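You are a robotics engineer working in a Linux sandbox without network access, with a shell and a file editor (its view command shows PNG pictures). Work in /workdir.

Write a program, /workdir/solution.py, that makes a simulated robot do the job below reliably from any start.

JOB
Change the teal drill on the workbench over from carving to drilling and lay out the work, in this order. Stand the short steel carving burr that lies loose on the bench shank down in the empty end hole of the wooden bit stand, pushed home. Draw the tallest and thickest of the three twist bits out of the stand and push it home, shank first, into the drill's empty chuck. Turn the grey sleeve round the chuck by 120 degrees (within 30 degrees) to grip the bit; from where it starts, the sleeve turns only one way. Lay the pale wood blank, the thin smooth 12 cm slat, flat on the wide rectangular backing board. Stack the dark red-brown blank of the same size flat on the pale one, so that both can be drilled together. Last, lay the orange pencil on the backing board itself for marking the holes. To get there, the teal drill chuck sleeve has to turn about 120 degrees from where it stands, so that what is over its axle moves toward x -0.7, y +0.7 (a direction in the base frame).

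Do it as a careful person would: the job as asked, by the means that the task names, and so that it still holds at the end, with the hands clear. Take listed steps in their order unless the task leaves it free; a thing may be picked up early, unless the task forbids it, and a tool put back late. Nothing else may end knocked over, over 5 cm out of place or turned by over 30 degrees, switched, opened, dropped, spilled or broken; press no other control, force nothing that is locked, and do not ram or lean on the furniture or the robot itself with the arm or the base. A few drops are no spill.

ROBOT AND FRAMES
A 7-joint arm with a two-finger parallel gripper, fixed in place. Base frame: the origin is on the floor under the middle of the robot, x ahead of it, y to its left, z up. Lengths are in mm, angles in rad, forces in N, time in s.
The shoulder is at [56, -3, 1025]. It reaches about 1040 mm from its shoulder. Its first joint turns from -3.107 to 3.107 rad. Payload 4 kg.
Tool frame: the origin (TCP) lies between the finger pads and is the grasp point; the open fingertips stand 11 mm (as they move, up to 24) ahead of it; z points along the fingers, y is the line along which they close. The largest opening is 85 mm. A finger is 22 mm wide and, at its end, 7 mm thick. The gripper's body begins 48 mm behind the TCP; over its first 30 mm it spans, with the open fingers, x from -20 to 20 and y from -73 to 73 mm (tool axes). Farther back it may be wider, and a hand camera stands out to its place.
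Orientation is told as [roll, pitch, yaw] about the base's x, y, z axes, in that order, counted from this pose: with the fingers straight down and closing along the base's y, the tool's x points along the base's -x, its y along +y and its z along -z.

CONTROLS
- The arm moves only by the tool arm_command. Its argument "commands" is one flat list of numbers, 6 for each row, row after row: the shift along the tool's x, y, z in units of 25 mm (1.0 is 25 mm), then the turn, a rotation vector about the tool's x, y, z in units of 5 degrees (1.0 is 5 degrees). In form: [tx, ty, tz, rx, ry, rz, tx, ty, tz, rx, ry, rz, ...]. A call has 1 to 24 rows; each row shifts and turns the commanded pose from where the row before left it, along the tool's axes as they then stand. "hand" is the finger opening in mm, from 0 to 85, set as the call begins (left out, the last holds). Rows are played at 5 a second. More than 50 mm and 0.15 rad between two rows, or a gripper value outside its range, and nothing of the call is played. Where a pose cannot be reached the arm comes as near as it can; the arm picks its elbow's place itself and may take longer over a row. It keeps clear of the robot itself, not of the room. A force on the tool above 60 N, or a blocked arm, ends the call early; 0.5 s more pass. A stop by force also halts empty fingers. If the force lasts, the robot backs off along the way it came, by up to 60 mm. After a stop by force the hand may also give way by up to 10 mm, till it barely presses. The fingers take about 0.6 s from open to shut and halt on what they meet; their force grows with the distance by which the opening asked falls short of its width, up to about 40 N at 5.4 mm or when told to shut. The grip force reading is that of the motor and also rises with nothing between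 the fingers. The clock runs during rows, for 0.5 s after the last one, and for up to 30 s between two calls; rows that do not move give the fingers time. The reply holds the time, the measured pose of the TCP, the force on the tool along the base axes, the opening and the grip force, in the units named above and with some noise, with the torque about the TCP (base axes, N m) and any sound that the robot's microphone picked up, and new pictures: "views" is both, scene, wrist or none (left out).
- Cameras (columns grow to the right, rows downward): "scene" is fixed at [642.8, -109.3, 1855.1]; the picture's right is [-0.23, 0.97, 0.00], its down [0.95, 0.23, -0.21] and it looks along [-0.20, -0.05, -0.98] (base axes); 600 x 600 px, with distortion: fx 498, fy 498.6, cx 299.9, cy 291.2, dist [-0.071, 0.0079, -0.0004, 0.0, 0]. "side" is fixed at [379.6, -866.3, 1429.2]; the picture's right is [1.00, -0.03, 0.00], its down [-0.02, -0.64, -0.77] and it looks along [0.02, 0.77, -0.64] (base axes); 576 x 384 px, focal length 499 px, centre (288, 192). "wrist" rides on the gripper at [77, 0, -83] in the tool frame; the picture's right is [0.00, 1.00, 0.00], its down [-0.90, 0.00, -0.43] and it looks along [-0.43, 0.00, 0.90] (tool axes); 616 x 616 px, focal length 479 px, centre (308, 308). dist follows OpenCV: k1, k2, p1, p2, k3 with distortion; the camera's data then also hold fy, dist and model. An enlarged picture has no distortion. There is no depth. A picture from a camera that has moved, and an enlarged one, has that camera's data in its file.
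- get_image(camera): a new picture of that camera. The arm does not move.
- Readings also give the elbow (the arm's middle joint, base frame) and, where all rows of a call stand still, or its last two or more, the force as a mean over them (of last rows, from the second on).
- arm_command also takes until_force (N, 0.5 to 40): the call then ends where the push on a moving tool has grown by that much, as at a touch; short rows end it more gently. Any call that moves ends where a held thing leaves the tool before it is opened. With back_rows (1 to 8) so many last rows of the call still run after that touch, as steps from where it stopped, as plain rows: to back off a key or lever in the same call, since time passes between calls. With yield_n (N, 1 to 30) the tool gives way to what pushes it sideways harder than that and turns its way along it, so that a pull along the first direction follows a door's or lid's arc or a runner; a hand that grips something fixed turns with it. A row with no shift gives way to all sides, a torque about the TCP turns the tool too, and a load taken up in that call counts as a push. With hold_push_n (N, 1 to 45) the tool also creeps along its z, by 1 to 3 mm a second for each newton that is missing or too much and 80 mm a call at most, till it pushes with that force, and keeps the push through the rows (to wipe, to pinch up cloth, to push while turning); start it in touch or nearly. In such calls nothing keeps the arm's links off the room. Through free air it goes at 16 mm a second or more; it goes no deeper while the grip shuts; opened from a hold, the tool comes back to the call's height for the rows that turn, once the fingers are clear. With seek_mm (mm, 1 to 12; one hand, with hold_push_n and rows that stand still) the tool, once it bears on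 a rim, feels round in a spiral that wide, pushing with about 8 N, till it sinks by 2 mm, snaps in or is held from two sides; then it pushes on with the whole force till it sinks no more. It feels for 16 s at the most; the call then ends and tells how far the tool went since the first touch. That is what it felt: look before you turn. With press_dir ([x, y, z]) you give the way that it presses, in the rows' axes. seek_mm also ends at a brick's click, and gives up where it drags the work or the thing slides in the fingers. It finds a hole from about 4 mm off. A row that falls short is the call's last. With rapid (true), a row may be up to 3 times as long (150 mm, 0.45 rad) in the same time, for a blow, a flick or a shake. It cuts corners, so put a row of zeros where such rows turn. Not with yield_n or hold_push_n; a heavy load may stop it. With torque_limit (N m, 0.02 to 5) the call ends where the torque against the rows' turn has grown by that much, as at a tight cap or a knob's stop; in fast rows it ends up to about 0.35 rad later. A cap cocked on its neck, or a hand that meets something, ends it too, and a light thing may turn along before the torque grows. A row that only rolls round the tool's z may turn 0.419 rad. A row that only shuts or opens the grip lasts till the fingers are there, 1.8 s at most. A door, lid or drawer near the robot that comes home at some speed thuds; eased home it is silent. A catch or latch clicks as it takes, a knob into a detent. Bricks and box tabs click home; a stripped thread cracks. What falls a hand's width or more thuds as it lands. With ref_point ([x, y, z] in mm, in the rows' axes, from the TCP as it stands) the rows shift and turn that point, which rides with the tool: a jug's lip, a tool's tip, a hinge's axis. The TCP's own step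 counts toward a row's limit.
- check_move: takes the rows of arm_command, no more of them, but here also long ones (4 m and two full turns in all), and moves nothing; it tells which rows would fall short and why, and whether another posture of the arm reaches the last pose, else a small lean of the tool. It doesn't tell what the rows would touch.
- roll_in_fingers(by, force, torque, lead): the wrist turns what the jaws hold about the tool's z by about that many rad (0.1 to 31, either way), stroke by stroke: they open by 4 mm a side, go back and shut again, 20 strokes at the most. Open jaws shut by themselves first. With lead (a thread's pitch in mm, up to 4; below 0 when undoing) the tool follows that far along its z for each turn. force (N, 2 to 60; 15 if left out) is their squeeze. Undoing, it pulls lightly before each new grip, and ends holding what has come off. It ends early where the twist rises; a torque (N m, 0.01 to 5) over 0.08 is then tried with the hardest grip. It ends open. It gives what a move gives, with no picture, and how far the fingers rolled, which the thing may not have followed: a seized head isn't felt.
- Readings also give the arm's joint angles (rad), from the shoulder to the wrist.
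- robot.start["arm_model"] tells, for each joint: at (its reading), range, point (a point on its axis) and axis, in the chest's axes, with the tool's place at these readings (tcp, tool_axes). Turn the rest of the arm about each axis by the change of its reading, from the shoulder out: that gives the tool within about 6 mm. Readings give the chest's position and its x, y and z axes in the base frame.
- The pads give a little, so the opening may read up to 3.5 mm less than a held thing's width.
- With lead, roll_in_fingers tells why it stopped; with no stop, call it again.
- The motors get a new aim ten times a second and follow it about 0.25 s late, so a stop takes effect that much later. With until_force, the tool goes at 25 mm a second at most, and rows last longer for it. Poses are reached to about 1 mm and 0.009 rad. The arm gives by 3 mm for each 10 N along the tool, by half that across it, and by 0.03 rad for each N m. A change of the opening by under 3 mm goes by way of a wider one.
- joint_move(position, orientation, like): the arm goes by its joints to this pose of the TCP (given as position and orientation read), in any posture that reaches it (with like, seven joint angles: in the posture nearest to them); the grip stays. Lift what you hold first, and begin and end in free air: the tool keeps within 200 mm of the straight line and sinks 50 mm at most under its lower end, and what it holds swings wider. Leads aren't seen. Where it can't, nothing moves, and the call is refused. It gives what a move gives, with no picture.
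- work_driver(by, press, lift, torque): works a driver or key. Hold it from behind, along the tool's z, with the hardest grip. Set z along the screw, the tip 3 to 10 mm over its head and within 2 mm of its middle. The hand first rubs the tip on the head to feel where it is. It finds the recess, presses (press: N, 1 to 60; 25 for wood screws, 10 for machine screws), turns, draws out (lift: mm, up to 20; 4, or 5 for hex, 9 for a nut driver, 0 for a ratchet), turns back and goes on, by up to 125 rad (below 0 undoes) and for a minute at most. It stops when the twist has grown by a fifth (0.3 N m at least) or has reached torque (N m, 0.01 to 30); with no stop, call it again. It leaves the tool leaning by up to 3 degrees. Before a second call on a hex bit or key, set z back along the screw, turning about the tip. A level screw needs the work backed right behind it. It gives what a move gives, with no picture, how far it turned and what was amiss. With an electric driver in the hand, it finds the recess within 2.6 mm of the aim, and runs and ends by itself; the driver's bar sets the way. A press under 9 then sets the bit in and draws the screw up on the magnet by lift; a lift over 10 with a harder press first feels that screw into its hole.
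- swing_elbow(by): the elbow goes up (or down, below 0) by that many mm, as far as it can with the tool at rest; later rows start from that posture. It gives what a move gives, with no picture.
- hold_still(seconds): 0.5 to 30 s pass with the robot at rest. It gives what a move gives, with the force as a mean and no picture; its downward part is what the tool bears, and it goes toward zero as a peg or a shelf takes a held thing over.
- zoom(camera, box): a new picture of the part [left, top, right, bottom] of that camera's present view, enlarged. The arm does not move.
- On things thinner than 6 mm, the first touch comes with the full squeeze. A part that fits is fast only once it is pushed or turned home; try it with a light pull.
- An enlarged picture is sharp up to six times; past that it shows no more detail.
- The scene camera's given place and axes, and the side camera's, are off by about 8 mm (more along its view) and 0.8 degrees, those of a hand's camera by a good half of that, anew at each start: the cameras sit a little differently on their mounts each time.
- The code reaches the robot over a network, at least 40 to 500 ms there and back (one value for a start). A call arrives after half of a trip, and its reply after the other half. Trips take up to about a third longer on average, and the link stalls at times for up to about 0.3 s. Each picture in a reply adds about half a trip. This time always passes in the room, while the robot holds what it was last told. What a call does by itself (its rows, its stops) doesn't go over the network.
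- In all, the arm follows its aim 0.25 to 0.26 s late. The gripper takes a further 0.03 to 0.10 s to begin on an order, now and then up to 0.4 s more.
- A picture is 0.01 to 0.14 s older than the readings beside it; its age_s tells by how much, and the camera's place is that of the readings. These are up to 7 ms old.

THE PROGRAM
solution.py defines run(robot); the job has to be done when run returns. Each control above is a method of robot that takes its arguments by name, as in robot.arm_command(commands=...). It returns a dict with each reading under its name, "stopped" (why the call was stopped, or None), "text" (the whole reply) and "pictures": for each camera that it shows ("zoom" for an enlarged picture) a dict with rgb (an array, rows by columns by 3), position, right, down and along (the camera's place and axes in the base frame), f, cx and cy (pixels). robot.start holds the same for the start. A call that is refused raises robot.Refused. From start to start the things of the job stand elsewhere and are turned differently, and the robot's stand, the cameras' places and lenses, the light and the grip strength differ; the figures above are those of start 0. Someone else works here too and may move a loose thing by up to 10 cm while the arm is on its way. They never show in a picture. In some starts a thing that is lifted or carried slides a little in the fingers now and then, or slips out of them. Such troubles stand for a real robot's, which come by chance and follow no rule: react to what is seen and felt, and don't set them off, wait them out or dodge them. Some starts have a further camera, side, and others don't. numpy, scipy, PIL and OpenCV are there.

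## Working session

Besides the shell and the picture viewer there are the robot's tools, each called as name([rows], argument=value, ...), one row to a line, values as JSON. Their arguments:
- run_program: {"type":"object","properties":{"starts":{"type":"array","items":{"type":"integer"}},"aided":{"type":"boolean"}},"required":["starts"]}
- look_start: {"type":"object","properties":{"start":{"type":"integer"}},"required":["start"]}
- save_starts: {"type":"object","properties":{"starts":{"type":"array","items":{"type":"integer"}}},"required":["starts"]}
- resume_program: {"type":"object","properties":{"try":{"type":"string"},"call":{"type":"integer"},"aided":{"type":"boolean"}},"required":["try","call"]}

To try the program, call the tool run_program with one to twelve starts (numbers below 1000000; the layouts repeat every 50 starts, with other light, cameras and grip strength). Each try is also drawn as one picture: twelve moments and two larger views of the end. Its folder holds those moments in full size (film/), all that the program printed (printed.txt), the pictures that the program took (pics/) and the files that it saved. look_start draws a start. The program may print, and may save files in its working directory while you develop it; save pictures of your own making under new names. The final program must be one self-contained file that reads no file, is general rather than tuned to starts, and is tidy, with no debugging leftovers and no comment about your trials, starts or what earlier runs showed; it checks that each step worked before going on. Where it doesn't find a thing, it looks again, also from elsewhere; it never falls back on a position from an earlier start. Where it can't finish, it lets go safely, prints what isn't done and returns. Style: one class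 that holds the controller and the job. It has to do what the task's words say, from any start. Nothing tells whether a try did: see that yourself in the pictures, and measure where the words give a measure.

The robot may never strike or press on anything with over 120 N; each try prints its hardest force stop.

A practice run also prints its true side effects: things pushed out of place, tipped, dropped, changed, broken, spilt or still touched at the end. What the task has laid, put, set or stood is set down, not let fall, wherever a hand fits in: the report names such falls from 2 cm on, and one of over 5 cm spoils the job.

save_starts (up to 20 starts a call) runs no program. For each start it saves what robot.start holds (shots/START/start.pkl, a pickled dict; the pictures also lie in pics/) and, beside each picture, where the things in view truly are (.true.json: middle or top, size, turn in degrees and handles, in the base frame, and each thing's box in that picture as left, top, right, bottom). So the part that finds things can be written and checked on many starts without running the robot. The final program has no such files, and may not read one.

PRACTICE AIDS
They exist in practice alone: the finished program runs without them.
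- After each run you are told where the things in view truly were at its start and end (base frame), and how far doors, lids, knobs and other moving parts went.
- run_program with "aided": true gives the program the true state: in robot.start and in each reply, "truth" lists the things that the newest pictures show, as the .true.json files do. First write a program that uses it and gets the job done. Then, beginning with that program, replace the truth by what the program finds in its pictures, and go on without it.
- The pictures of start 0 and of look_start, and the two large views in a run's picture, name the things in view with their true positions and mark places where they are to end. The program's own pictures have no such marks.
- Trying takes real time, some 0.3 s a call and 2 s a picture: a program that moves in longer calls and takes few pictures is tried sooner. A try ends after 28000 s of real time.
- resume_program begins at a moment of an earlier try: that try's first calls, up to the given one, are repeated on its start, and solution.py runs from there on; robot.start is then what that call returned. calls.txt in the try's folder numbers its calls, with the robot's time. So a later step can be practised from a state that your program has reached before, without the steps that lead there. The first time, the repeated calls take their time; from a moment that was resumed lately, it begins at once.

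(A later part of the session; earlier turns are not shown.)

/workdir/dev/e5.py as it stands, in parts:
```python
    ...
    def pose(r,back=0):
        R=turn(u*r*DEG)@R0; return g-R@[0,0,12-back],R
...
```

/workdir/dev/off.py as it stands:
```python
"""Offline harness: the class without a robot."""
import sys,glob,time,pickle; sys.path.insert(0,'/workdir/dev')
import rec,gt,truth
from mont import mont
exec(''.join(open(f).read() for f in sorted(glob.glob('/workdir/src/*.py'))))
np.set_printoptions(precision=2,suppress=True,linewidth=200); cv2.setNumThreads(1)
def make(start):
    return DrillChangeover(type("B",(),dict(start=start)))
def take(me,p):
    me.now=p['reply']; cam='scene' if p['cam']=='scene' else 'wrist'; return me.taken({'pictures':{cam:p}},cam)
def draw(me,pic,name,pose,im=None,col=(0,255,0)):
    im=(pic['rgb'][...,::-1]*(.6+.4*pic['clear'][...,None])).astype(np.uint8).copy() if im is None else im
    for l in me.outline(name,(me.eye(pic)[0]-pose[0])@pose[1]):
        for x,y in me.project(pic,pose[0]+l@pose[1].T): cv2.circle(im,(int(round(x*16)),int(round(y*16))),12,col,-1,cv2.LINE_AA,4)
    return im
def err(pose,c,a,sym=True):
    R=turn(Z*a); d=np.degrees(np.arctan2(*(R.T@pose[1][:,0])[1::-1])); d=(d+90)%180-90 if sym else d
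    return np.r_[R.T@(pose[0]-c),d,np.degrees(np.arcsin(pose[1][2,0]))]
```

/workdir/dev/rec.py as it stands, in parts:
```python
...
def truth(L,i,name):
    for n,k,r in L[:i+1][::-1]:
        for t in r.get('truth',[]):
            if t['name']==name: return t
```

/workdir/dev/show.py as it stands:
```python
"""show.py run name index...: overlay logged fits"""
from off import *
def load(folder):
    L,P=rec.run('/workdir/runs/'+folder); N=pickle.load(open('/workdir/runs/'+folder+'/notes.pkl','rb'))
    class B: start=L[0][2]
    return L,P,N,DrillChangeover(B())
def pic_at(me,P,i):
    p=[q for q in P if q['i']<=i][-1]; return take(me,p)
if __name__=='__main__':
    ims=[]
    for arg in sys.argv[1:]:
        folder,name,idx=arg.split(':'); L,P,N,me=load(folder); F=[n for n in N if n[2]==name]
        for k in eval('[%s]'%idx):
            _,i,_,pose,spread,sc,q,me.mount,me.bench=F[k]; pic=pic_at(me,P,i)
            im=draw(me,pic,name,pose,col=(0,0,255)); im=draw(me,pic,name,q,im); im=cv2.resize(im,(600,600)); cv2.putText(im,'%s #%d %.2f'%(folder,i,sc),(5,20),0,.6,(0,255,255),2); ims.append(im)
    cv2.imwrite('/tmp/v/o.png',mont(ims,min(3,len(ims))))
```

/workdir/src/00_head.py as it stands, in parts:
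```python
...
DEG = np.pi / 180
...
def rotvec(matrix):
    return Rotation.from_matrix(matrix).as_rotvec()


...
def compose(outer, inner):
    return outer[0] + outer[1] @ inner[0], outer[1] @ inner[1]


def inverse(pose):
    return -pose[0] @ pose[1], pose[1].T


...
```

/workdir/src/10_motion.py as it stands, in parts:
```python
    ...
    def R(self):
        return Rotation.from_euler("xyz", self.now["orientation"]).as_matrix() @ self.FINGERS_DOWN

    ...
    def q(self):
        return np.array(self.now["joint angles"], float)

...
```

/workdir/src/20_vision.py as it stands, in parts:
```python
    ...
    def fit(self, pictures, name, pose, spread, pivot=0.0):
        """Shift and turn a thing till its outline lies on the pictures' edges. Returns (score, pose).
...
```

```bash
cd /workdir/dev && python3 show.py 013_start7:pencil:-5,-4,-3 013_start17:"dark blank":-4,-3,-2 && sed -n '/STEP lay_pencil/,$p' ../runs/013_start7/diag.txt | cut -c1-190 | sed -n 8,44p
```

```text
   #356 zoom {'camera': 'wrist', 'box': [171, 178, 444, 451]}
  fit pencil 1 (5, 2, 0, 0, 0, 4) 0.77 moved [-0.3 -0.1  0. ] [ 0.   0.  -0.1]
  fit pencil 1 (5, 2, 0, 0, 0, 4) 0.77 moved [0.3 0.1 0. ] [ 0.   0.  -0.1]
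FOUND pencil [ 797.  -390.1  804.6] [ 8.6 -0.4  1.6] yaw -0.3 tilt 0 (#356)
   #357 703.6 joint  [780.5, -395.6, 986.6] F[-0.6, -0.8, 0.1] T[0.03, 0.01, 0.02] w85.1/0.0  
   #358 709.0 arm_c {'until_force': 7.0} [781.0, -395.8, 870.6] F[-0.8, -0.6, 0.0] T[0.0, 0.02, 0.01] w84.6/0.1  
   #359 711.0 arm_c {'hand': 35.477430013854075} [780.9, -395.6, 871.0] F[0.14, -0.16, 0.1] T[0.0, -0.02, 0.0] w35.1/0.0  
   #360 get_image {'camera': 'wrist'}
  fit pencil 1 (0.5, 1.5, 0, 0, 0, 1.5) 0.78 moved [0.6 0.  0. ] [0.  0.  0.4]
WATCH pencil [ 9.2 -0.4  1.6] yaw 0.2 tilt 0 (#360)
   #361 714.4 arm_c {'until_force': 4.0} [779.2, -395.4, 830.0] F[-0.4, -0.3, 0.0] T[0.0, 0.0, 0.0] w35.1/0.0  
   #362 get_image {'camera': 'wrist'}
  fit pencil 1 (0.5, 1.5, 0, 0, 0, 1.5) 0.78 moved [0.2 0.1 0. ] [ 0.   0.  -0.3]
WATCH pencil [ 9.3 -0.3  1.6] yaw -0.1 tilt 0 (#362)
   #363 716.5 arm_c  [780.0, -396.2, 830.5] F[0.3, 0.6, 0.2] T[-0.01, -0.01, 0.01] w35.1/0.1  
   #364 719.4 arm_c {'until_force': 2.5} [779.7, -396.1, 824.1] F[0.7, 0.1, 0.7] T[-0.01, -0.01, -0.01] w35.1/0.1 stopped in row 10: the force on the tool changed by as much  
   #365 721.2 arm_c {'hand': 0.0} [780.2, -396.9, 828.2] F[-0.74, -0.28, 3.38] T[-0.02, 0.0, 0.06] w7.1/35.8  
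   #366 723.0 arm_c  [780.0, -396.2, 873.8] F[-0.5, 1.3, 0.7] T[0.01, -0.01, -0.01] w7.1/35.0  
   #367 725.4 arm_c  [778.2, -392.7, 988.7] F[0.4, 0.3, -0.2] T[-0.01, 0.03, 0.02] w7.1/35.5  
   #368 728.4 joint  [542.3, -559.6, 986.4] F[-0.5, -0.6, -0.2] T[0.02, 0.0, -0.02] w7.1/35.8  
   #369 733.7 arm_c {'until_force': 7.0} [541.5, -558.7, 877.7] F[-0.5, -0.7, -0.7] T[-0.01, -0.02, 0.01] w7.1/35.4  
   #370 get_image {'camera': 'wrist'}
  fit pencil 1 (0.7, 0.5, 0.7, 0, 0.7, 0.5) 0.30 moved [ 0.1 -0.8 -0.2] [-0.  -0.2  0. ]
  fit pencil 1 (5, 0.5, 5, 0, 7, 6) 0.49 moved [-0.8 -1.5 -5.1] [-0.  -1.9  5.3]
LOAD pencil was [10.4  2.6  9.6] yaw -5.9 tilt 27 (#370) NOW [9.8 0.2 4.2] yaw -0.7 tilt 27 (#370)
   #371 735.6 arm_c {'until_force': 7.0} [541.1, -558.1, 882.7] F[0.9, -0.4, -0.1] T[-0.02, 0.01, -0.02] w7.1/36.1  
   #372 737.6 arm_c {'until_force': 3.0} [541.4, -559.0, 856.0] F[0.0, 0.4, 1.4] T[0.0, 0.0, -0.02] w6.8/35.3  
   #373 740.7 arm_c {'until_force': 3.0} [540.9, -559.2, 850.2] F[0.0, -0.3, 1.3] T[0.01, -0.05, -0.01] w6.8/36.0 stopped in row 11: the force on the tool changed by as much  
   #374 742.5 arm_c {'hand': 18.8} [540.9, -559.2, 850.3] F[0.17, 0.09, 0.07] T[-0.01, 0.0, 0.05] w18.9/0.1  
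   #375 744.1 arm_c  [539.9, -560.2, 986.2] F[0.5, 0.3, -1.8] T[-0.02, -0.05, 0.02] w18.9/0.0  
find pencil
   #376 747.5 joint  [528.7, -547.3, 1025.0] F[0.7, 0.3, 0.1] T[0.01, 0.0, -0.03] w18.9/0.0  
   #377 748.5 arm_c {'until_force': 7.0} [528.6, -547.4, 1024.8] F[0.08, 0.02, -0.09] T[0.0, 0.01, 0.01] w18.9/0.0  
   #378 750.7 arm_c {'hand': 85.0} [528.6, -547.4, 1024.9] F[0.04, -0.08, -0.12] T[-0.02, 0.01, 0.03] w84.7/0.1  
   #379 get_image {'camera': 'wrist'}
  search pencil wrist [(1.24, [567.0, -560.0]), (0.35, [611.0, -630.0]), (0.34, [510.0, -564.0]), (0.33, [551.0, -638.0])] 1s
   #380 zoom {'camera': 'wrist', 'box': [162, 169, 455, 462]}
```

View /tmp/v/o.png

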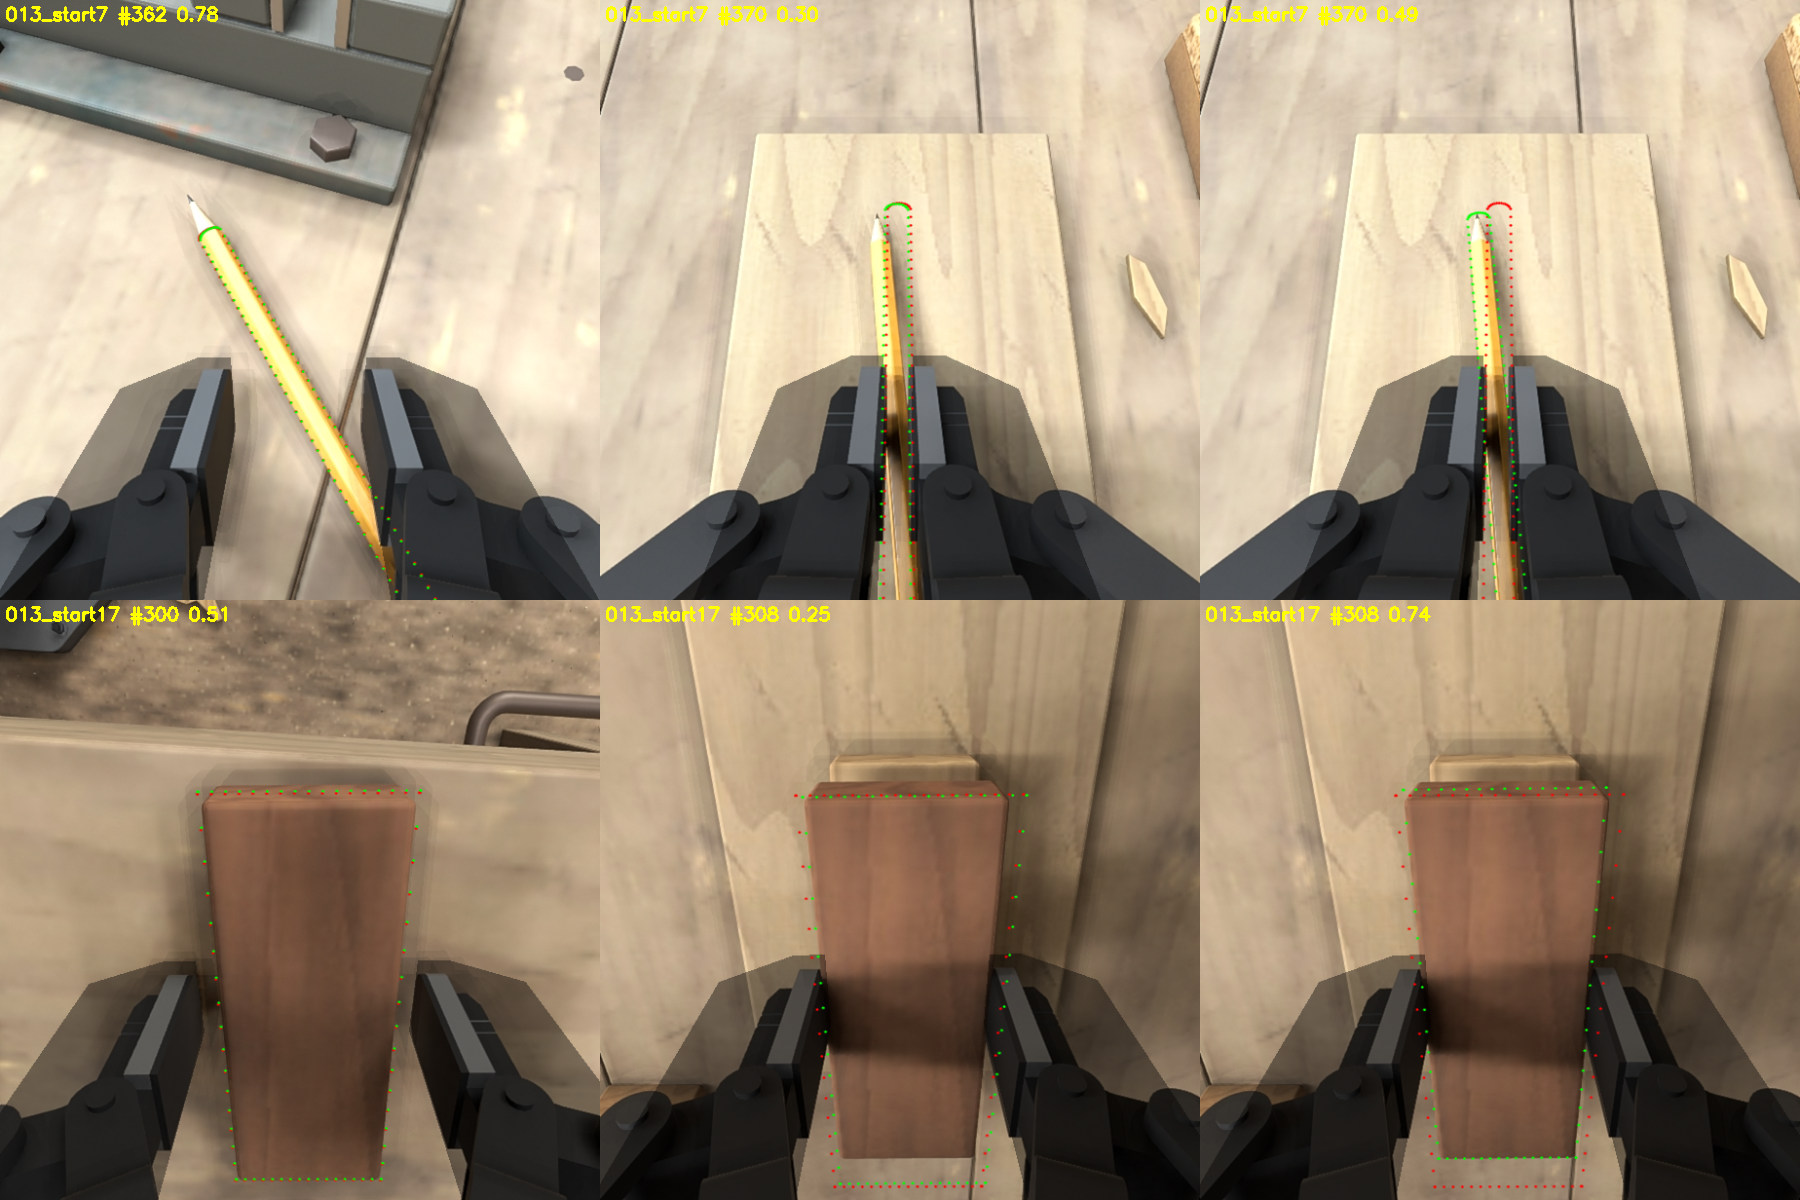

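```bash
cd /workdir && for f in runs/013_start*/diag.txt runs/010_start{0,3,6}/diag.txt; do grep -B1 -A1 -E "'hand': 0.0\}.* w(7|6|5)\.[0-9]/" $f | awk -v f=$f '/until_force.: 2.5/{a=$0; getline b; if (b ~ /hand/) {print substr(f,6,11), substr(a,4,120); print "           ", substr(b,4,120)}}' ; done | sed 's/T\[[^]]*\]//' | cut -c1-130; grep -n "hand': [0-9.]*}" runs/013_start30/diag.txt | tail -12 | cut -c1-150; sed -n '/STEP lay_pencil 1/,/STEP lay_pencil 2/p' runs/013_start30/diag.txt | tail -16 | cut -c1-190
```

```text
013_start14 #67 113.0 arm_c {'until_force': 2.5} [40.2, -449.5, 826.1] F[0.9, -0.8, 0.3]  w19.4/0.1 stopped in row
            #68 114.7 arm_c {'hand': 0.0} [40.2, -449.5, 826.2] F[0.07, 0.08, 0.46]  w5.8/26.4  
013_start14 #338 663.5 arm_c {'until_force': 2.5} [442.2, -460.7, 826.2] F[0.5, 0.8, 0.4]  w21.7/0.3 stopped in 
            #339 665.4 arm_c {'hand': 0.0} [442.3, -460.8, 826.4] F[-0.01, -0.03, 0.04]  w7.9/28.0  
013_start17 #64 99.5 arm_c {'until_force': 2.5} [40.4, -400.9, 825.9] F[0.7, -0.2, 0.2]  w20.4/0.1 stopped in row
            #65 101.0 arm_c {'hand': 0.0} [41.0, -401.4, 825.9] F[-0.2, 0.05, 0.36]  w6.0/37.4  
013_start17 #331 581.8 arm_c {'until_force': 2.5} [763.7, -355.1, 824.1] F[-0.9, 0.8, 0.9]  w35.3/0.1 stopped in
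            #332 583.6 arm_c {'hand': 0.0} [764.7, -354.5, 828.0] F[-0.04, 0.65, 3.3]  w6.7/38.8  
013_start30 #63 98.5 arm_c {'until_force': 2.5} [89.3, -402.1, 825.9] F[-0.6, 1.2, 0.6]  w19.8/0.0 stopped in row 
            #64 100.2 arm_c {'hand': 0.0} [89.3, -402.2, 825.9] F[-0.1, -0.05, 0.49]  w6.1/33.2  
013_start30 #397 677.6 arm_c {'until_force': 2.5} [825.9, -319.1, 824.0] F[0.3, -0.4, 1.7]  w35.6/0.1 stopped i
            #398 679.4 arm_c {'hand': 0.0} [826.8, -319.0, 827.9] F[0.08, 0.27, 3.05]  w7.5/35.0  
013_start39 #67 121.4 arm_c {'until_force': 2.5} [354.0, -8.9, 825.1] F[0.1, -0.2, 0.2]  w19.6/0.1 stopped in row
            #68 123.0 arm_c {'hand': 0.0} [354.0, -8.9, 825.2] F[-0.1, -0.2, 0.14]  w6.0/31.3  
013_start4/ #66 127.9 arm_c {'until_force': 2.5} [658.5, 401.6, 826.1] F[0.3, 0.5, 1.2]  w20.7/0.4 stopped in r
            #67 129.5 arm_c {'hand': 0.0} [658.6, 401.6, 826.2] F[-0.37, -0.21, 0.26]  w5.9/22.8  
013_start7/ #65 121.0 arm_c {'until_force': 2.5} [91.2, -351.8, 826.2] F[-0.3, -0.4, 1.4]  w19.4/0.1 stopped in ro
            #66 123.0 arm_c {'hand': 0.0} [90.9, -351.6, 826.4] F[0.07, -0.21, 0.27]  w5.9/34.4  
013_start7/ #364 719.4 arm_c {'until_force': 2.5} [779.7, -396.1, 824.1] F[0.7, 0.1, 0.7]  w35.1/0.1 stopped i
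            #365 721.2 arm_c {'hand': 0.0} [780.2, -396.9, 828.2] F[-0.74, -0.28, 3.38]  w7.1/35.8  
010_start0/ #65 148.4 arm_c {'until_force': 2.5} [279.8, -293.9, 825.1] F[-0.3, 1.0, 0.9]  w20.8/0.0 stopped in r
            #66 150.3 arm_c {'hand': 0.0} [279.9, -293.9, 825.2] F[0.0, -0.19, 0.18]  w6.0/37.9  
010_start0/ #326 691.6 arm_c {'until_force': 2.5} [603.3, -49.0, 824.3] F[0.4, 0.9, 0.1]  w22.3/0.1 stopped in r
            #327 693.4 arm_c {'hand': 0.0} [603.3, -49.0, 824.5] F[0.08, -0.21, 0.55]  w7.9/39.6  
010_start3/ #65 125.5 arm_c {'until_force': 2.5} [41.0, -450.5, 826.4] F[-0.6, -0.4, -0.3]  w20.2/0.0 stopped in 
            #66 127.1 arm_c {'hand': 0.0} [41.0, -450.4, 826.5] F[0.05, 0.12, 0.3]  w6.1/40.4  
010_start6/ #65 148.6 arm_c {'until_force': 2.5} [90.2, -352.1, 826.0] F[0.1, 0.3, -0.4]  w20.5/0.0 stopped in row
            #66 150.5 arm_c {'hand': 0.0} [90.1, -352.2, 826.1] F[0.06, -0.06, 0.36]  w6.3/33.0  
010_start6/ #286 623.5 arm_c {'until_force': 2.5} [781.3, -381.1, 826.3] F[0.7, 0.5, 0.5]  w22.1/0.0 stopped i
            #287 625.4 arm_c {'hand': 0.0} [781.3, -381.1, 826.5] F[0.23, 0.26, 0.57]  w7.7/34.7  
587:   #369 634.1 arm_c {'hand': 85.0} [417.7, -580.7, 1009.9] F[-0.02, 0.22, 0.02] T[-0.01, -0.01, 0.01] w85.1/0.0  
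596:   #373 639.2 arm_c {'hand': 85.0} [755.8, -321.7, 1012.8] F[0.04, 0.13, -0.03] T[0.02, 0.0, 0.01] w85.1/0.1  
605:   #378 649.7 arm_c {'hand': 35.477430013854075} [789.7, -373.8, 871.3] F[0.01, 0.18, -0.04] T[0.02, 0.01, 0.01] w35.2/0.0  
618:   #385 658.8 arm_c {'hand': 85.0} [755.8, -321.6, 1013.1] F[-0.17, 0.04, -0.13] T[-0.01, 0.04, -0.03] w85.1/0.0  
630:   #391 669.9 arm_c {'hand': 35.477430013854075} [825.9, -319.3, 871.4] F[0.1, 0.04, -0.2] T[0.0, 0.03, -0.01] w35.6/0.1  
641:   #398 679.4 arm_c {'hand': 0.0} [826.8, -319.0, 827.9] F[0.08, 0.27, 3.05] T[-0.04, -0.01, -0.03] w7.5/35.0  
647:   #403 690.2 arm_c {'hand': 12.2} [659.1, -508.8, 1020.6] F[0.09, 0.17, -0.08] T[0.0, -0.05, 0.02] w12.0/0.0  
651:   #405 693.8 arm_c {'hand': 85.0} [644.7, -492.2, 1025.2] F[-0.08, -0.12, -0.04] T[0.0, -0.01, -0.01] w85.1/0.1  
660:   #410 704.7 arm_c {'hand': 21.6} [680.1, -479.0, 872.4] F[0.08, 0.15, -0.11] T[0.04, 0.01, 0.01] w21.4/0.0  
671:   #417 714.0 arm_c {'hand': 0.0} [680.8, -477.9, 826.5] F[0.02, 0.28, 0.57] T[0.0, -0.03, 0.01] w8.2/34.9  
683:   #426 730.8 arm_c {'hand': 20.2} [550.0, -605.4, 848.4] F[-0.33, 0.01, 0.07] T[0.0, -0.02, -0.02] w20.6/0.1  
687:   #429 736.3 arm_c {'hand': 85.0} [535.1, -588.4, 1025.2] F[-0.18, -0.06, 0.09] T[0.01, -0.01, 0.0] w85.2/0.1  
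WATCH pencil [-8.9  0.2  1.6] yaw -0.2 tilt 0 (#392)
   #393 672.6 arm_c {'until_force': 4.0} [826.4, -320.4, 830.3] F[0.8, 0.2, 0.1] T[-0.03, 0.02, -0.01] w35.6/0.0  
   #394 get_image {'camera': 'wrist'}
  fit pencil 1 (0.5, 1.5, 0, 0, 0, 1.5) 0.96 moved [0.4 0.3 0. ] [0.  0.  0.3]
WATCH pencil [-8.4  0.5  1.6] yaw 0.1 tilt 0 (#394)
   #395 674.0 arm_c  [825.5, -319.0, 831.1] F[0.0, -0.2, 0.2] T[0.01, 0.0, 0.0] w35.6/0.1  
   #396 675.0 arm_c  [825.6, -319.1, 830.4] F[-0.5, -0.2, 0.0] T[0.01, 0.02, 0.01] w35.6/0.1  
   #397 677.6 arm_c {'until_force': 2.5} [825.9, -319.1, 824.0] F[0.3, -0.4, 1.7] T[-0.02, -0.04, 0.02] w35.6/0.1 stopped in row 10: the force on the tool changed by as much  
   #398 679.4 arm_c {'hand': 0.0} [826.8, -319.0, 827.9] F[0.08, 0.27, 3.05] T[-0.04, -0.01, -0.03] w7.5/35.0  
   #399 680.9 arm_c  [825.8, -318.0, 873.1] F[0.1, 0.0, -0.6] T[0.02, 0.02, -0.02] w7.5/35.4  
   #400 682.3 arm_c  [802.8, -316.3, 984.6] F[0.3, -0.7, -1.0] T[0.0, 0.02, -0.01] w7.5/34.4  
   #401 685.4 joint  [737.0, -424.9, 1028.4] F[-0.1, 0.0, -0.6] T[0.02, 0.02, 0.01] w7.5/34.9  
   #402 688.6 joint  [657.5, -511.3, 1020.8] F[-2.3, -1.1, -0.1] T[0.13, -0.04, 0.04] w0.2/28.3 the held thing left the tool; the commanded pose is now the  
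SETBACK lay_pencil the pencil slipped out of the fingers
   #403 690.2 arm_c {'hand': 12.2} [659.1, -508.8, 1020.6] F[0.09, 0.17, -0.08] T[0.0, -0.05, 0.02] w12.0/0.0  
STEP lay_pencil 2
```

```bash
cd /workdir/dev && cat > w3.py <<'E'
from show import *
TN={'burr':'carving burr','shank':'thick drill bit','pale blank':'pale wood blank','dark blank':'dark wood blank','pencil':'orange pencil'}
SP={'burr':[(3,.5,.5,0,1,.5),(6,.5,3,0,7,.5)],'shank':[(.7,.5,.5,0,4,.5),(6,.5,4,0,7,.5)],'pencil':[(1,.5,.5,0,3,1),(5,.5,3,0,8,4)]}
SP['pale blank']=SP['dark blank']=[(2,.5,1,0,.5,.5),(4,.5,6,0,1.5,.5)]
for folder in sys.argv[1:]:
    L,P,N,me=load(folder)
    for n in N:
        _,i,name,pose,spread,sc,q,me.mount,me.bench=n
        if spread==(0.7,0.5,0.7,0,0.7,0.5) and name!='pencil':
            pic=pic_at(me,P,i); seat=compose(inverse(me.hand),pose)
            piv=((Z*16-seat[0])@seat[1])[0]
            t=rec.truth(L,i,TN[name]); c=np.array(t['centre'],float)
            e=lambda q:np.round(((q[0]-q[1][:,2]*9*('blank' in name))-c)@pose[1],1)
            print(folder,name,'toolz',np.round(me.R[:,2]@pose[1],1),'was',e(pose),end=' ')
            for sp in SP[name]:
                s1,q1=me.fit([pic],name,pose,sp,piv)
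                print('| %.2f'%s1,e(q1),'%.1f'%(rotvec(pose[1].T@q1[1])[1]/DEG),end=' ')
            print()
E
OMP_NUM_THREADS=1 python3 w3.py 013_start{4,39,7,14,17,30} 010_start{0,3,6} 2>&1 | sort -k2,2 -s | sed 's/  */ /g'
```

```text
013_start4 burr toolz [-0.3 0. -1. ] was [-2.2 -0.2 0.3] | 0.69 [ 0.9 -0.8 -0. ] 0.1 | 0.71 [-2.4 -0.9 -2.8] 1.6 
013_start39 burr toolz [-0.1 0. -1. ] was [-0.7 -0.1 0.2] | 0.61 [ 1.3 -0.3 0. ] -0.2 | 0.62 [ 0.4 -0.3 -0.9] 0.7 
013_start7 burr toolz [-0.3 0. -1. ] was [-2.2 0.3 -0.1] | 0.67 [ 1. 0.6 -0.2] 0.3 | 0.70 [-2. 0.6 -2.7] 1.8 
013_start14 burr toolz [-0.3 0. -1. ] was [0.1 0.4 0.3] | 0.69 [1.2 0.2 0.2] 0.3 | 0.71 [-0. 0.2 -0.9] 1.2 
013_start17 burr toolz [-0.2 -0. -1. ] was [-1.2 0.3 0. ] | 0.72 [ 1.3 0.5 -0.1] 0.2 | 0.73 [ 0.1 0.5 -1.2] 0.9 
013_start30 burr toolz [-0.2 0. -1. ] was [-0.9 -0.1 0.1] | 0.59 [ 0.1 0.5 -0. ] -0.5 | 0.59 [-1.5 0.4 -2.1] 2.0 
010_start0 burr toolz [-0.1 -0. -1. ] was [-3.1 -0.4 -0.1] | 0.56 [ 1. -0.3 0. ] 0.3 | 0.57 [ 1.7 -0.4 0.7] 0.1 
010_start3 burr toolz [-0.3 0. -1. ] was [-1. -0.5 0.3] | 0.67 [ 0.7 -0.4 0.1] 0.1 | 0.70 [-3. -0.4 -3.1] 1.9 
010_start6 burr toolz [-0.3 0. -1. ] was [-2.2 0.4 -0.2] | 0.57 [ 1.6 0.6 -0.5] -0.1 | 0.61 [-2. 0.6 -3.9] 2.4 
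013_start4 dark blank toolz [-0. -0. -1.] was [3. 0.4 0.8] | 0.80 [ 0.1 0.4 -1. ] 0.2 | 0.79 [-0.1 0.3 -1.4] 0.6 
013_start39 dark blank toolz [-0. -0. -1.] was [-2.3 -0.6 0.6] | 0.79 [-0. -0.4 -1.2] -0.5 | 0.81 [ 0.4 -0.4 -1.6] -0.6 
013_start7 dark blank toolz [-0.3 -0. -1. ] was [ 1.7 -0.6 0.9] | 0.88 [ 1. -0.4 -1.2] -0.2 | 0.88 [ 0.9 -0.4 -1.5] -0.4 
013_start14 dark blank toolz [ 0.5 -0. -0.9] was [-2.8 0.5 5.4] | 0.74 [-4. 2.6 6.2] -0.1 | 0.85 [ 0.4 0.1 -2.3] 0.9 
013_start17 dark blank toolz [ 0. 0. -1.] was [ 2.2 -0.2 9.4] | 0.35 [ 4.4 -1.6 7.5] 0.1 | 0.74 [-0.6 0.2 -2. ] -0.0 
013_start30 dark blank toolz [ 0. -0. -1.] was [-2.8 -0.3 3.6] | 0.60 [ 0.7 -0.6 1.7] -1.4 | 0.84 [ 3.2 -0.3 -3.8] -1.6 
010_start0 dark blank toolz [-0.5 0. -0.9] was [1.5 0.1 0.2] | 0.88 [ 0.1 0.2 -1.9] -0.2 | 0.88 [-0.3 0.1 -2.6] -0.3 
010_start3 dark blank toolz [-0.3 0. -1. ] was [ 0.9 -0.8 -0.8] | 0.88 [ 0.4 -0.4 -2.2] -0.1 | 0.88 [ 0.3 -0.5 -2.5] -0.4 
010_start6 dark blank toolz [-0. 0. -1.] was [ 1.5 -0.3 -1.7] | 0.82 [ 0.9 -0.4 -1.7] -0.4 | 0.82 [ 1. -0.4 -1.9] -0.7 
013_start4 pale blank toolz [ 0. -0. -1.] was [-0.4 -0.2 0.4] | 0.72 [ 0.4 -0.4 -1.1] -0.5 | 0.71 [ 0.6 -0.4 -1.5] -0.9 
013_start39 pale blank toolz [ 0. 0. -1.] was [-1.9 0.3 0.2] | 0.78 [ 0.7 0.2 -0.9] -0.7 | 0.78 [ 0.8 0.2 -1. ] -0.9 
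013_start7 pale blank toolz [ 0. 0. -1.] was [ 0.7 -0.3 1.3] | 0.62 [ 1.6 0.1 -0.3] -1.3 | 0.65 [ 1.9 0. -1. ] -1.8 
013_start14 pale blank toolz [ 0. 0. -1.] was [-0.6 -0.1 0.6] | 0.69 [-0.3 -0.3 -0.9] -0.7 | 0.73 [ 0. -0.4 -2.1] -1.9 
013_start17 pale blank toolz [-0.3 0. -1. ] was [0.8 0.2 0.5] | 0.72 [ 0.1 -0. -1.4] -0.0 | 0.72 [ 0.1 -0.1 -2. ] -0.5 
013_start30 pale blank toolz [ 0. 0. -1.] was [-0.2 -0. 1.5] | 0.71 [1.6 0.4 0.5] -0.9 | 0.76 [ 3.1 0.3 -2.6] -3.3 
010_start0 pale blank toolz [-0. 0. -1.] was [ 1. -0.6 0.4] | 0.73 [ 0.7 -0.1 -1.2] -0.2 | 0.73 [ 0.7 -0.1 -1.1] -0.3 
010_start3 pale blank toolz [-0.3 0. -1. ] was [ 0.8 0.1 -1. ] | 0.70 [ 0.9 -0. -2.2] -0.0 | 0.70 [ 0.9 -0. -2.4] 0.1 
010_start6 pale blank toolz [ 0. 0. -1.] was [ 0.8 0.4 -0.1] | 0.70 [ 0.7 0.2 -1. ] -0.4 | 0.70 [ 1.2 0.1 -2.4] -1.7 
013_start4 shank toolz [-0.8 -0. -0.6] was [-0.3 0.1 -1.1] | 0.79 [-2. 0.2 -0.9] -0.4 | 0.80 [-2.3 0.2 -1.3] -0.4 
013_start39 shank toolz [-0.8 0. -0.6] was [ 0.5 -0.3 0.4] | 0.72 [-0.8 -0.1 0.2] -0.9 | 0.72 [-1.9 -0.2 -1.4] -0.2 
013_start7 shank toolz [-0.8 -0. -0.6] was [-0.6 0. 0.1] | 0.74 [-2.2 -0.3 -0.2] -0.9 | 0.75 [-2.9 -0.3 -1.4] -0.4 
013_start14 shank toolz [-0.8 -0. -0.6] was [-0.5 -0.4 1.4] | 0.68 [-1.9 -0.4 -0.2] -3.2 | 0.69 [-3.4 -0.4 -2.5] -2.5 
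013_start17 shank toolz [-0.8 -0. -0.6] was [-0.5 -0.2 0.8] | 0.79 [-1.7 -0.4 -0.4] -2.6 | 0.79 [-2.5 -0.4 -1.7] -2.1 
013_start30 shank toolz [-0.8 0. -0.6] was [ 0.3 -0.2 -0.1] | 0.68 [-1.6 -0. -0. ] -0.5 | 0.68 [-2. -0. -0.7] -0.4 
010_start0 shank toolz [-0.8 -0. -0.6] was [ 0. 0.2 -0.6] | 0.77 [-1.5 0.3 -0.8] -0.9 | 0.78 [-2.1 0.2 -1.8] -0.6 
010_start3 shank toolz [-0.8 -0. -0.6] was [ 0.1 0.1 -0.6] | 0.71 [-1.5 -0.2 -0.5] -0.3 | 0.71 [-2.6 -0.2 -2.2] 0.4 
010_start6 shank toolz [-0.8 -0. -0.6] was [-0.2 0.2 -0.6] | 0.76 [-0.9 -0. -1. ] -0.9 | 0.76 [-1.4 -0. -1.8] -0.6 
```

```bash
cd /workdir && sed -n '/STEP lay_pencil 0/,/STEP lay_pencil 2/p' runs/013_start30/diag.txt | head -34 | cut -c1-150; sed -n '/STEP lay_pencil 0/,/STEP lay_pencil 2/p' runs/013_start14/diag.txt | grep -E "FOUND|WATCH|fit|SETB|until" | head -20 | cut -c1-150; cd dev; python3 show.py 013_start30:pencil:4,5 013_start14:pencil:4,5
```

```text
STEP lay_pencil 0
find pencil
   #371 637.0 joint  [755.8, -321.3, 1012.6] F[-1.0, 0.5, 0.1] T[-0.01, -0.03, 0.01] w85.1/0.1  
   #372 637.8 arm_c {'until_force': 7.0} [755.9, -321.7, 1013.0] F[0.06, -0.1, -0.22] T[-0.02, 0.03, 0.0] w85.1/0.1  
   #373 639.2 arm_c {'hand': 85.0} [755.8, -321.7, 1012.8] F[0.04, 0.13, -0.03] T[0.02, 0.0, 0.01] w85.1/0.1  
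   #374 get_image {'camera': 'wrist'}
  search pencil wrist [(0.71, [801.0, -383.0]), (0.31, [725.0, -260.0]), (0.3, [863.0, -375.0]), (0.3, [705.0, -454.0])] 1s
   #375 zoom {'camera': 'wrist', 'box': [169, 174, 443, 449]}
  fit pencil 1 (5, 2, 0, 0, 0, 4) 0.87 moved [ 0.1 -0.   0. ] [ 0.  0. -0.]
  fit pencil 1 (5, 2, 0, 0, 0, 4) 0.87 moved [-0.1  0.   0. ] [ 0.  0. -0.]
FOUND pencil [ 795.3 -390.2  804.6] [-9.4 -0.4  1.6] yaw 0.2 tilt 0 (#375)
   #376 642.4 joint  [790.2, -373.7, 986.2] F[-0.4, -0.2, -0.6] T[-0.02, -0.02, 0.01] w85.1/0.0  
   #377 647.5 arm_c {'until_force': 7.0} [789.7, -373.7, 871.1] F[0.0, 0.2, -0.8] T[0.0, 0.03, 0.01] w85.1/0.1  
   #378 649.7 arm_c {'hand': 35.477430013854075} [789.7, -373.8, 871.3] F[0.01, 0.18, -0.04] T[0.02, 0.01, 0.01] w35.2/0.0  
   #379 get_image {'camera': 'wrist'}
  fit pencil 1 (0.5, 1.5, 0, 0, 0, 1.5) 0.91 moved [0.  0.2 0. ] [ 0.   0.  -0.4]
WATCH pencil [-9.3 -0.2  1.6] yaw -0.3 tilt 0 (#379)
   #380 652.5 arm_c {'until_force': 4.0} [789.4, -374.1, 830.2] F[-1.1, 0.5, -0.4] T[-0.03, -0.03, 0.01] w35.2/0.1  
   #381 get_image {'camera': 'wrist'}
  fit pencil 1 (0.5, 1.5, 0, 0, 0, 1.5) 0.20 moved [-0.1 -2.2  0. ] [0. 0. 1.]
SETBACK lay_pencil the pencil is no longer where it was
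   #382 654.5 arm_c  [790.2, -375.4, 989.1] F[0.1, -0.7, -1.0] T[-0.05, 0.0, -0.01] w35.2/0.1  
STEP lay_pencil 1
find pencil
   #383 656.2 joint  [756.1, -321.5, 1013.3] F[-0.1, 0.5, -0.2] T[-0.01, 0.06, 0.01] w35.2/0.0  
   #384 657.0 arm_c {'until_force': 7.0} [755.8, -321.6, 1013.2] F[0.01, 0.06, 0.12] T[0.02, 0.0, 0.01] w35.2/0.1  
   #385 658.8 arm_c {'hand': 85.0} [755.8, -321.6, 1013.1] F[-0.17, 0.04, -0.13] T[-0.01, 0.04, -0.03] w85.1/0.0  
   #386 get_image {'camera': 'wrist'}
  search pencil wrist [(0.7, [832.0, -342.0]), (0.33, [725.0, -260.0]), (0.31, [745.0, -454.0]), (0.29, [665.0, -454.0])] 1s
   #387 zoom {'camera': 'wrist', 'box': [168, 175, 441, 449]}
  fit pencil 1 (5, 2, 0, 0, 0, 4) 0.17 moved [-0.3 -0.2  0. ] [0.  0.  4.1]
  fit pencil 1 (5, 2, 0, 0, 0, 4) 0.17 moved [0.3 0.2 0. ] [0.  0.  4.1]
   #388 zoom {'camera': 'wrist', 'box': [85, 209, 357, 482]}
  fit pencil 1 (5, 2, 0, 0, 0, 4) 0.83 moved [5.9 3.4 0. ] [0.  0.  0.6]
   #302 595.5 arm_c {'until_force': 7.0} [441.5, -431.9, 1025.1] F[-0.06, 0.01, 0.02] T[-0.03, 0.04, 0.01] w85.1/0.1  
  fit pencil 1 (5, 2, 0, 0, 0, 4) 0.81 moved [0.2 0.1 0. ] [0. 0. 0.]
  fit pencil 1 (5, 2, 0, 0, 0, 4) 0.81 moved [-0.2 -0.1  0. ] [0. 0. 0.]
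FOUND pencil [ 473.7 -419.6  804.7] [-9.4 -0.1  1.7] yaw -0.0 tilt 0 (#305)
   #307 607.6 arm_c {'until_force': 7.0} [465.1, -410.2, 872.5] F[1.2, 0.2, -0.3] T[-0.02, -0.01, -0.03] w85.1/0.1  
  fit pencil 1 (0.5, 1.5, 0, 0, 0, 1.5) 0.79 moved [-0.1  0.4  0. ] [0.  0.  0.1]
WATCH pencil [-9.4  0.4  1.7] yaw 0.1 tilt 0 (#309)
   #310 613.0 arm_c {'until_force': 4.0} [465.0, -410.5, 832.3] F[1.1, 0.7, 0.0] T[-0.01, 0.03, -0.01] w21.1/0.1  
  fit pencil 1 (0.5, 1.5, 0, 0, 0, 1.5) 0.03 moved [-0.   1.3  0. ] [0.  0.  0.2]
SETBACK lay_pencil the pencil is no longer where it was
   #313 617.9 arm_c {'until_force': 7.0} [448.3, -395.9, 1025.8] F[-0.4, 0.3, -0.5] T[0.0, 0.01, 0.0] w21.1/0.1  
  fit pencil 1 (5, 2, 0, 0, 0, 4) 0.01 moved [2.2 0.6 0. ] [ 0.   0.  -2.9]
  fit pencil 1 (5, 2, 0, 0, 0, 4) 0.01 moved [-2.2 -0.6  0. ] [ 0.   0.  -2.9]
  fit pencil 1 (5, 2, 0, 0, 0, 4) 0.24 moved [2.9 1.9 0. ] [0.  0.  5.3]
  fit pencil 1 (5, 2, 0, 0, 0, 4) 0.24 moved [-2.9 -1.9  0. ] [0.  0.  5.3]
  fit pencil 1 (5, 2, 0, 0, 0, 4) 0.30 moved [12.3  0.8  0. ] [ 0.   0.  -0.1]
  fit pencil 1 (5, 2, 0, 0, 0, 4) 0.30 moved [-12.3  -0.8   0. ] [ 0.   0.  -0.1]
   #320 627.0 arm_c {'until_force': 7.0} [455.1, -59.8, 1131.8] F[-0.18, 0.01, -0.12] T[0.04, 0.03, 0.01] w85.3/0.0  
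   #323 638.0 arm_c {'until_force': 7.0} [501.6, -429.6, 1018.6] F[-0.19, 0.03, 0.17] T[0.0, 0.04, -0.01] w85.3/0.0  
  fit pencil 1 (5, 2, 0, 0, 0, 4) 0.00 moved [0.4 0.2 0. ] [ 0.   0.  -0.6]
```

View /tmp/v/o.png

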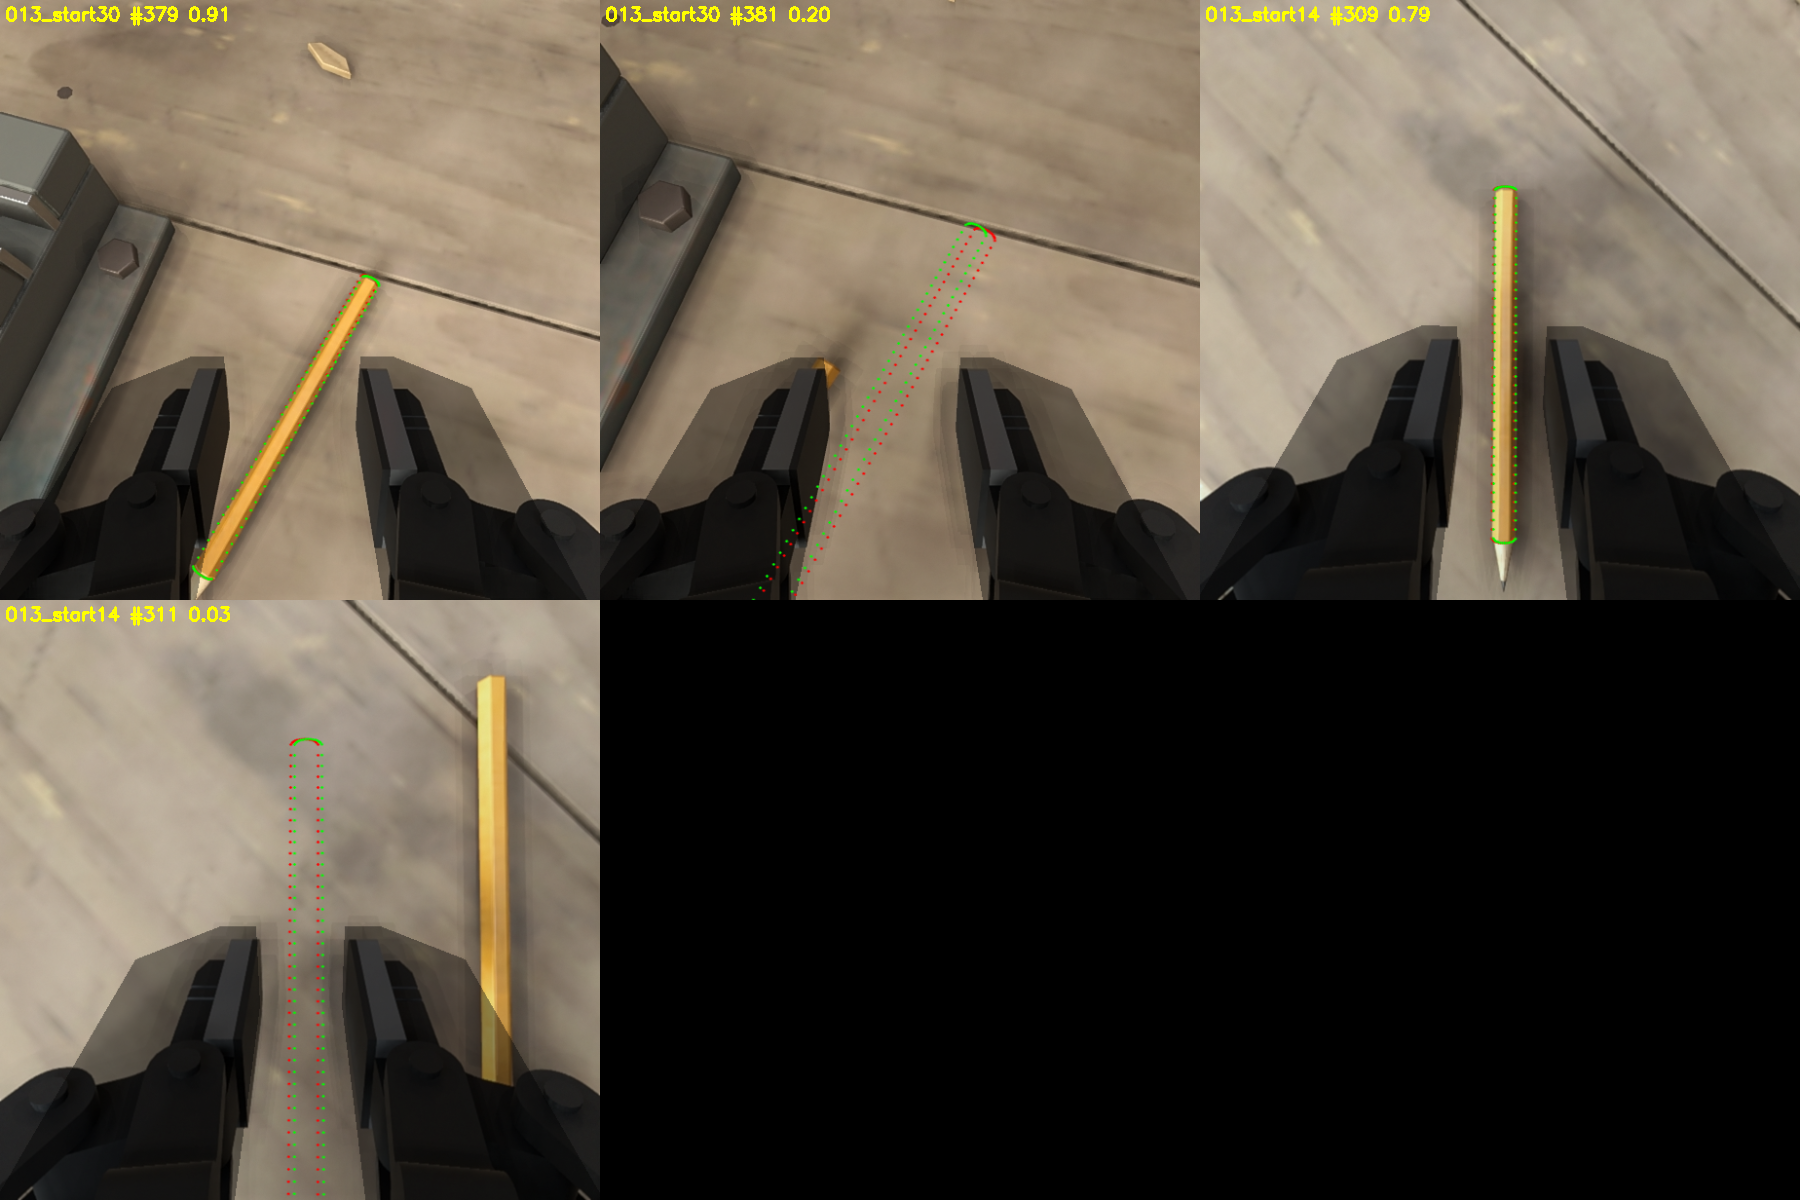

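```bash
cd /workdir && sed -n '/STEP lay_pencil 1/,/FOUND pencil/p' runs/013_start14/diag.txt | grep -vE "arm_c|joint" | cut -c1-170; grep -h "search pencil wrist" runs/013_start*/diag.txt | cut -c1-120 | head -30;  cd dev; python3 show.py 013_start14:pencil:6,8,10,12,14,16
```

```text
STEP lay_pencil 1
find pencil
   #315 get_image {'camera': 'wrist'}
  search pencil wrist [(0.75, [444.0, -458.0]), (0.54, [509.0, -600.0]), (0.5, [453.0, -600.0]), (0.33, [491.0, -509.0])] 1s
   #316 zoom {'camera': 'wrist', 'box': [172, 158, 453, 439]}
  fit pencil 1 (5, 2, 0, 0, 0, 4) 0.01 moved [2.2 0.6 0. ] [ 0.   0.  -2.9]
  fit pencil 1 (5, 2, 0, 0, 0, 4) 0.01 moved [-2.2 -0.6  0. ] [ 0.   0.  -2.9]
   #317 zoom {'camera': 'wrist', 'box': [246, 157, 524, 434]}
  fit pencil 1 (5, 2, 0, 0, 0, 4) 0.24 moved [2.9 1.9 0. ] [0.  0.  5.3]
  fit pencil 1 (5, 2, 0, 0, 0, 4) 0.24 moved [-2.9 -1.9  0. ] [0.  0.  5.3]
   #318 zoom {'camera': 'wrist', 'box': [355, 0, 614, 259]}
  fit pencil 1 (5, 2, 0, 0, 0, 4) 0.30 moved [12.3  0.8  0. ] [ 0.   0.  -0.1]
  fit pencil 1 (5, 2, 0, 0, 0, 4) 0.30 moved [-12.3  -0.8   0. ] [ 0.   0.  -0.1]
   #321 get_image {'camera': 'scene'}
  search pencil scene [(1.12, [452.0, -470.0]), (0.42, [567.0, -599.0]), (0.41, [503.0, -599.0]), (0.38, [351.0, -731.0])] 6s
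   #325 get_image {'camera': 'wrist'}
  search pencil wrist [(0.63, [445.0, -458.0]), (0.45, [330.0, -635.0]), (0.41, [526.0, -599.0]), (0.4, [452.0, -597.0])] 1s
   #326 zoom {'camera': 'wrist', 'box': [121, 79, 418, 375]}
  fit pencil 1 (5, 2, 0, 0, 0, 4) 0.00 moved [0.4 0.2 0. ] [ 0.   0.  -0.6]
  fit pencil 1 (5, 2, 0, 0, 0, 4) 0.00 moved [-0.4 -0.2  0. ] [ 0.   0.  -0.6]
   #327 zoom {'camera': 'wrist', 'box': [147, 154, 430, 436]}
  fit pencil 1 (5, 2, 0, 0, 0, 4) 0.81 moved [-12.5   4.8   0. ] [ 0.   0.  -1.1]
  fit pencil 1 (5, 2, 0, 0, 0, 4) 0.81 moved [12.5 -4.8  0. ] [ 0.   0.  -1.1]
FOUND pencil [ 450.6 -470.1  804.7] [9.  0.5 1.7] yaw 0.3 tilt 0 (#327)
  search pencil wrist [(0.86, [470.0, -412.0]), (0.6, [548.0, -600.0]), (0.51, [374.0, -600.0]), (0.47, [426.0, -600.0])
  search pencil wrist [(1.17, [479.0, -425.0]), (0.31, [487.0, -498.0]), (0.29, [543.0, -502.0]), (0.28, [368.0, -504.0]
  search pencil wrist [(0.75, [444.0, -458.0]), (0.54, [509.0, -600.0]), (0.5, [453.0, -600.0]), (0.33, [491.0, -509.0])
  search pencil wrist [(0.63, [445.0, -458.0]), (0.45, [330.0, -635.0]), (0.41, [526.0, -599.0]), (0.4, [452.0, -597.0])
  search pencil wrist [(1.03, [508.0, -657.0]), (0.41, [557.0, -675.0]), (0.35, [555.0, -730.0]), (0.34, [467.0, -730.0]
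  search pencil wrist [(0.74, [757.0, -381.0]), (0.33, [787.0, -325.0]), (0.3, [812.0, -370.0]), (0.27, [738.0, -460.0])
  search pencil wrist [(0.67, [765.0, -365.0]), (0.31, [629.0, -207.0]), (0.3, [813.0, -340.0]), (0.27, [720.0, -455.0])
  search pencil wrist [(0.97, [516.0, -604.0]), (0.34, [560.0, -680.0]), (0.32, [454.0, -680.0]), (0.32, [569.0, -617.0]
  search pencil wrist [(0.73, [800.0, -382.0]), (0.3, [863.0, -358.0]), (0.29, [753.0, -259.0]), (0.28, [804.0, -259.0])
  search pencil wrist [(0.71, [801.0, -383.0]), (0.31, [725.0, -260.0]), (0.3, [863.0, -375.0]), (0.3, [705.0, -454.0])]
  search pencil wrist [(0.7, [832.0, -342.0]), (0.33, [725.0, -260.0]), (0.31, [745.0, -454.0]), (0.29, [665.0, -454.0])
  search pencil wrist [(0.54, [702.0, -486.0]), (0.39, [610.0, -544.0]), (0.36, [632.0, -466.0]), (0.34, [790.0, -456.0]
  search pencil wrist [(0.89, [558.0, -604.0]), (0.39, [617.0, -629.0]), (0.36, [505.0, -591.0]), (0.36, [740.0, -650.0]
  search pencil wrist [(0.91, [373.0, 591.0]), (0.34, [400.0, 633.0]), (0.33, [403.0, 683.0]), (0.33, [495.0, 465.0])] 1
  search pencil wrist [(0.87, [366.0, 577.0]), (0.4, [390.0, 623.0]), (0.34, [404.0, 685.0]), (0.34, [497.0, 510.0])] 1s
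  search pencil wrist [(1.09, [557.0, 452.0]), (0.35, [626.0, 298.0]), (0.34, [568.0, 519.0]), (0.34, [632.0, 511.0])] 1
  search pencil wrist [(1.05, [17.0, 584.0]), (0.39, [147.0, 681.0]), (0.37, [70.0, 612.0]), (0.3, [203.0, 545.0])] 1s
  search pencil wrist [(1.14, [17.0, 586.0]), (0.36, [140.0, 682.0]), (0.34, [70.0, 613.0]), (0.3, [158.0, 455.0])] 1s
  search pencil wrist [(1.12, [300.0, 590.0]), (0.39, [362.0, 682.0]), (0.38, [247.0, 587.0]), (0.33, [174.0, 682.0])] 1
  search pencil wrist [(0.94, [800.0, -384.0]), (0.31, [865.0, -329.0]), (0.29, [796.0, -595.0]), (0.29, [860.0, -603.0]
  search pencil wrist [(1.1, [799.0, -388.0]), (0.3, [863.0, -307.0]), (0.27, [958.0, -597.0]), (0.26, [862.0, -594.0])]
  search pencil wrist [(1.24, [567.0, -560.0]), (0.35, [611.0, -630.0]), (0.34, [510.0, -564.0]), (0.33, [551.0, -638.0]
```

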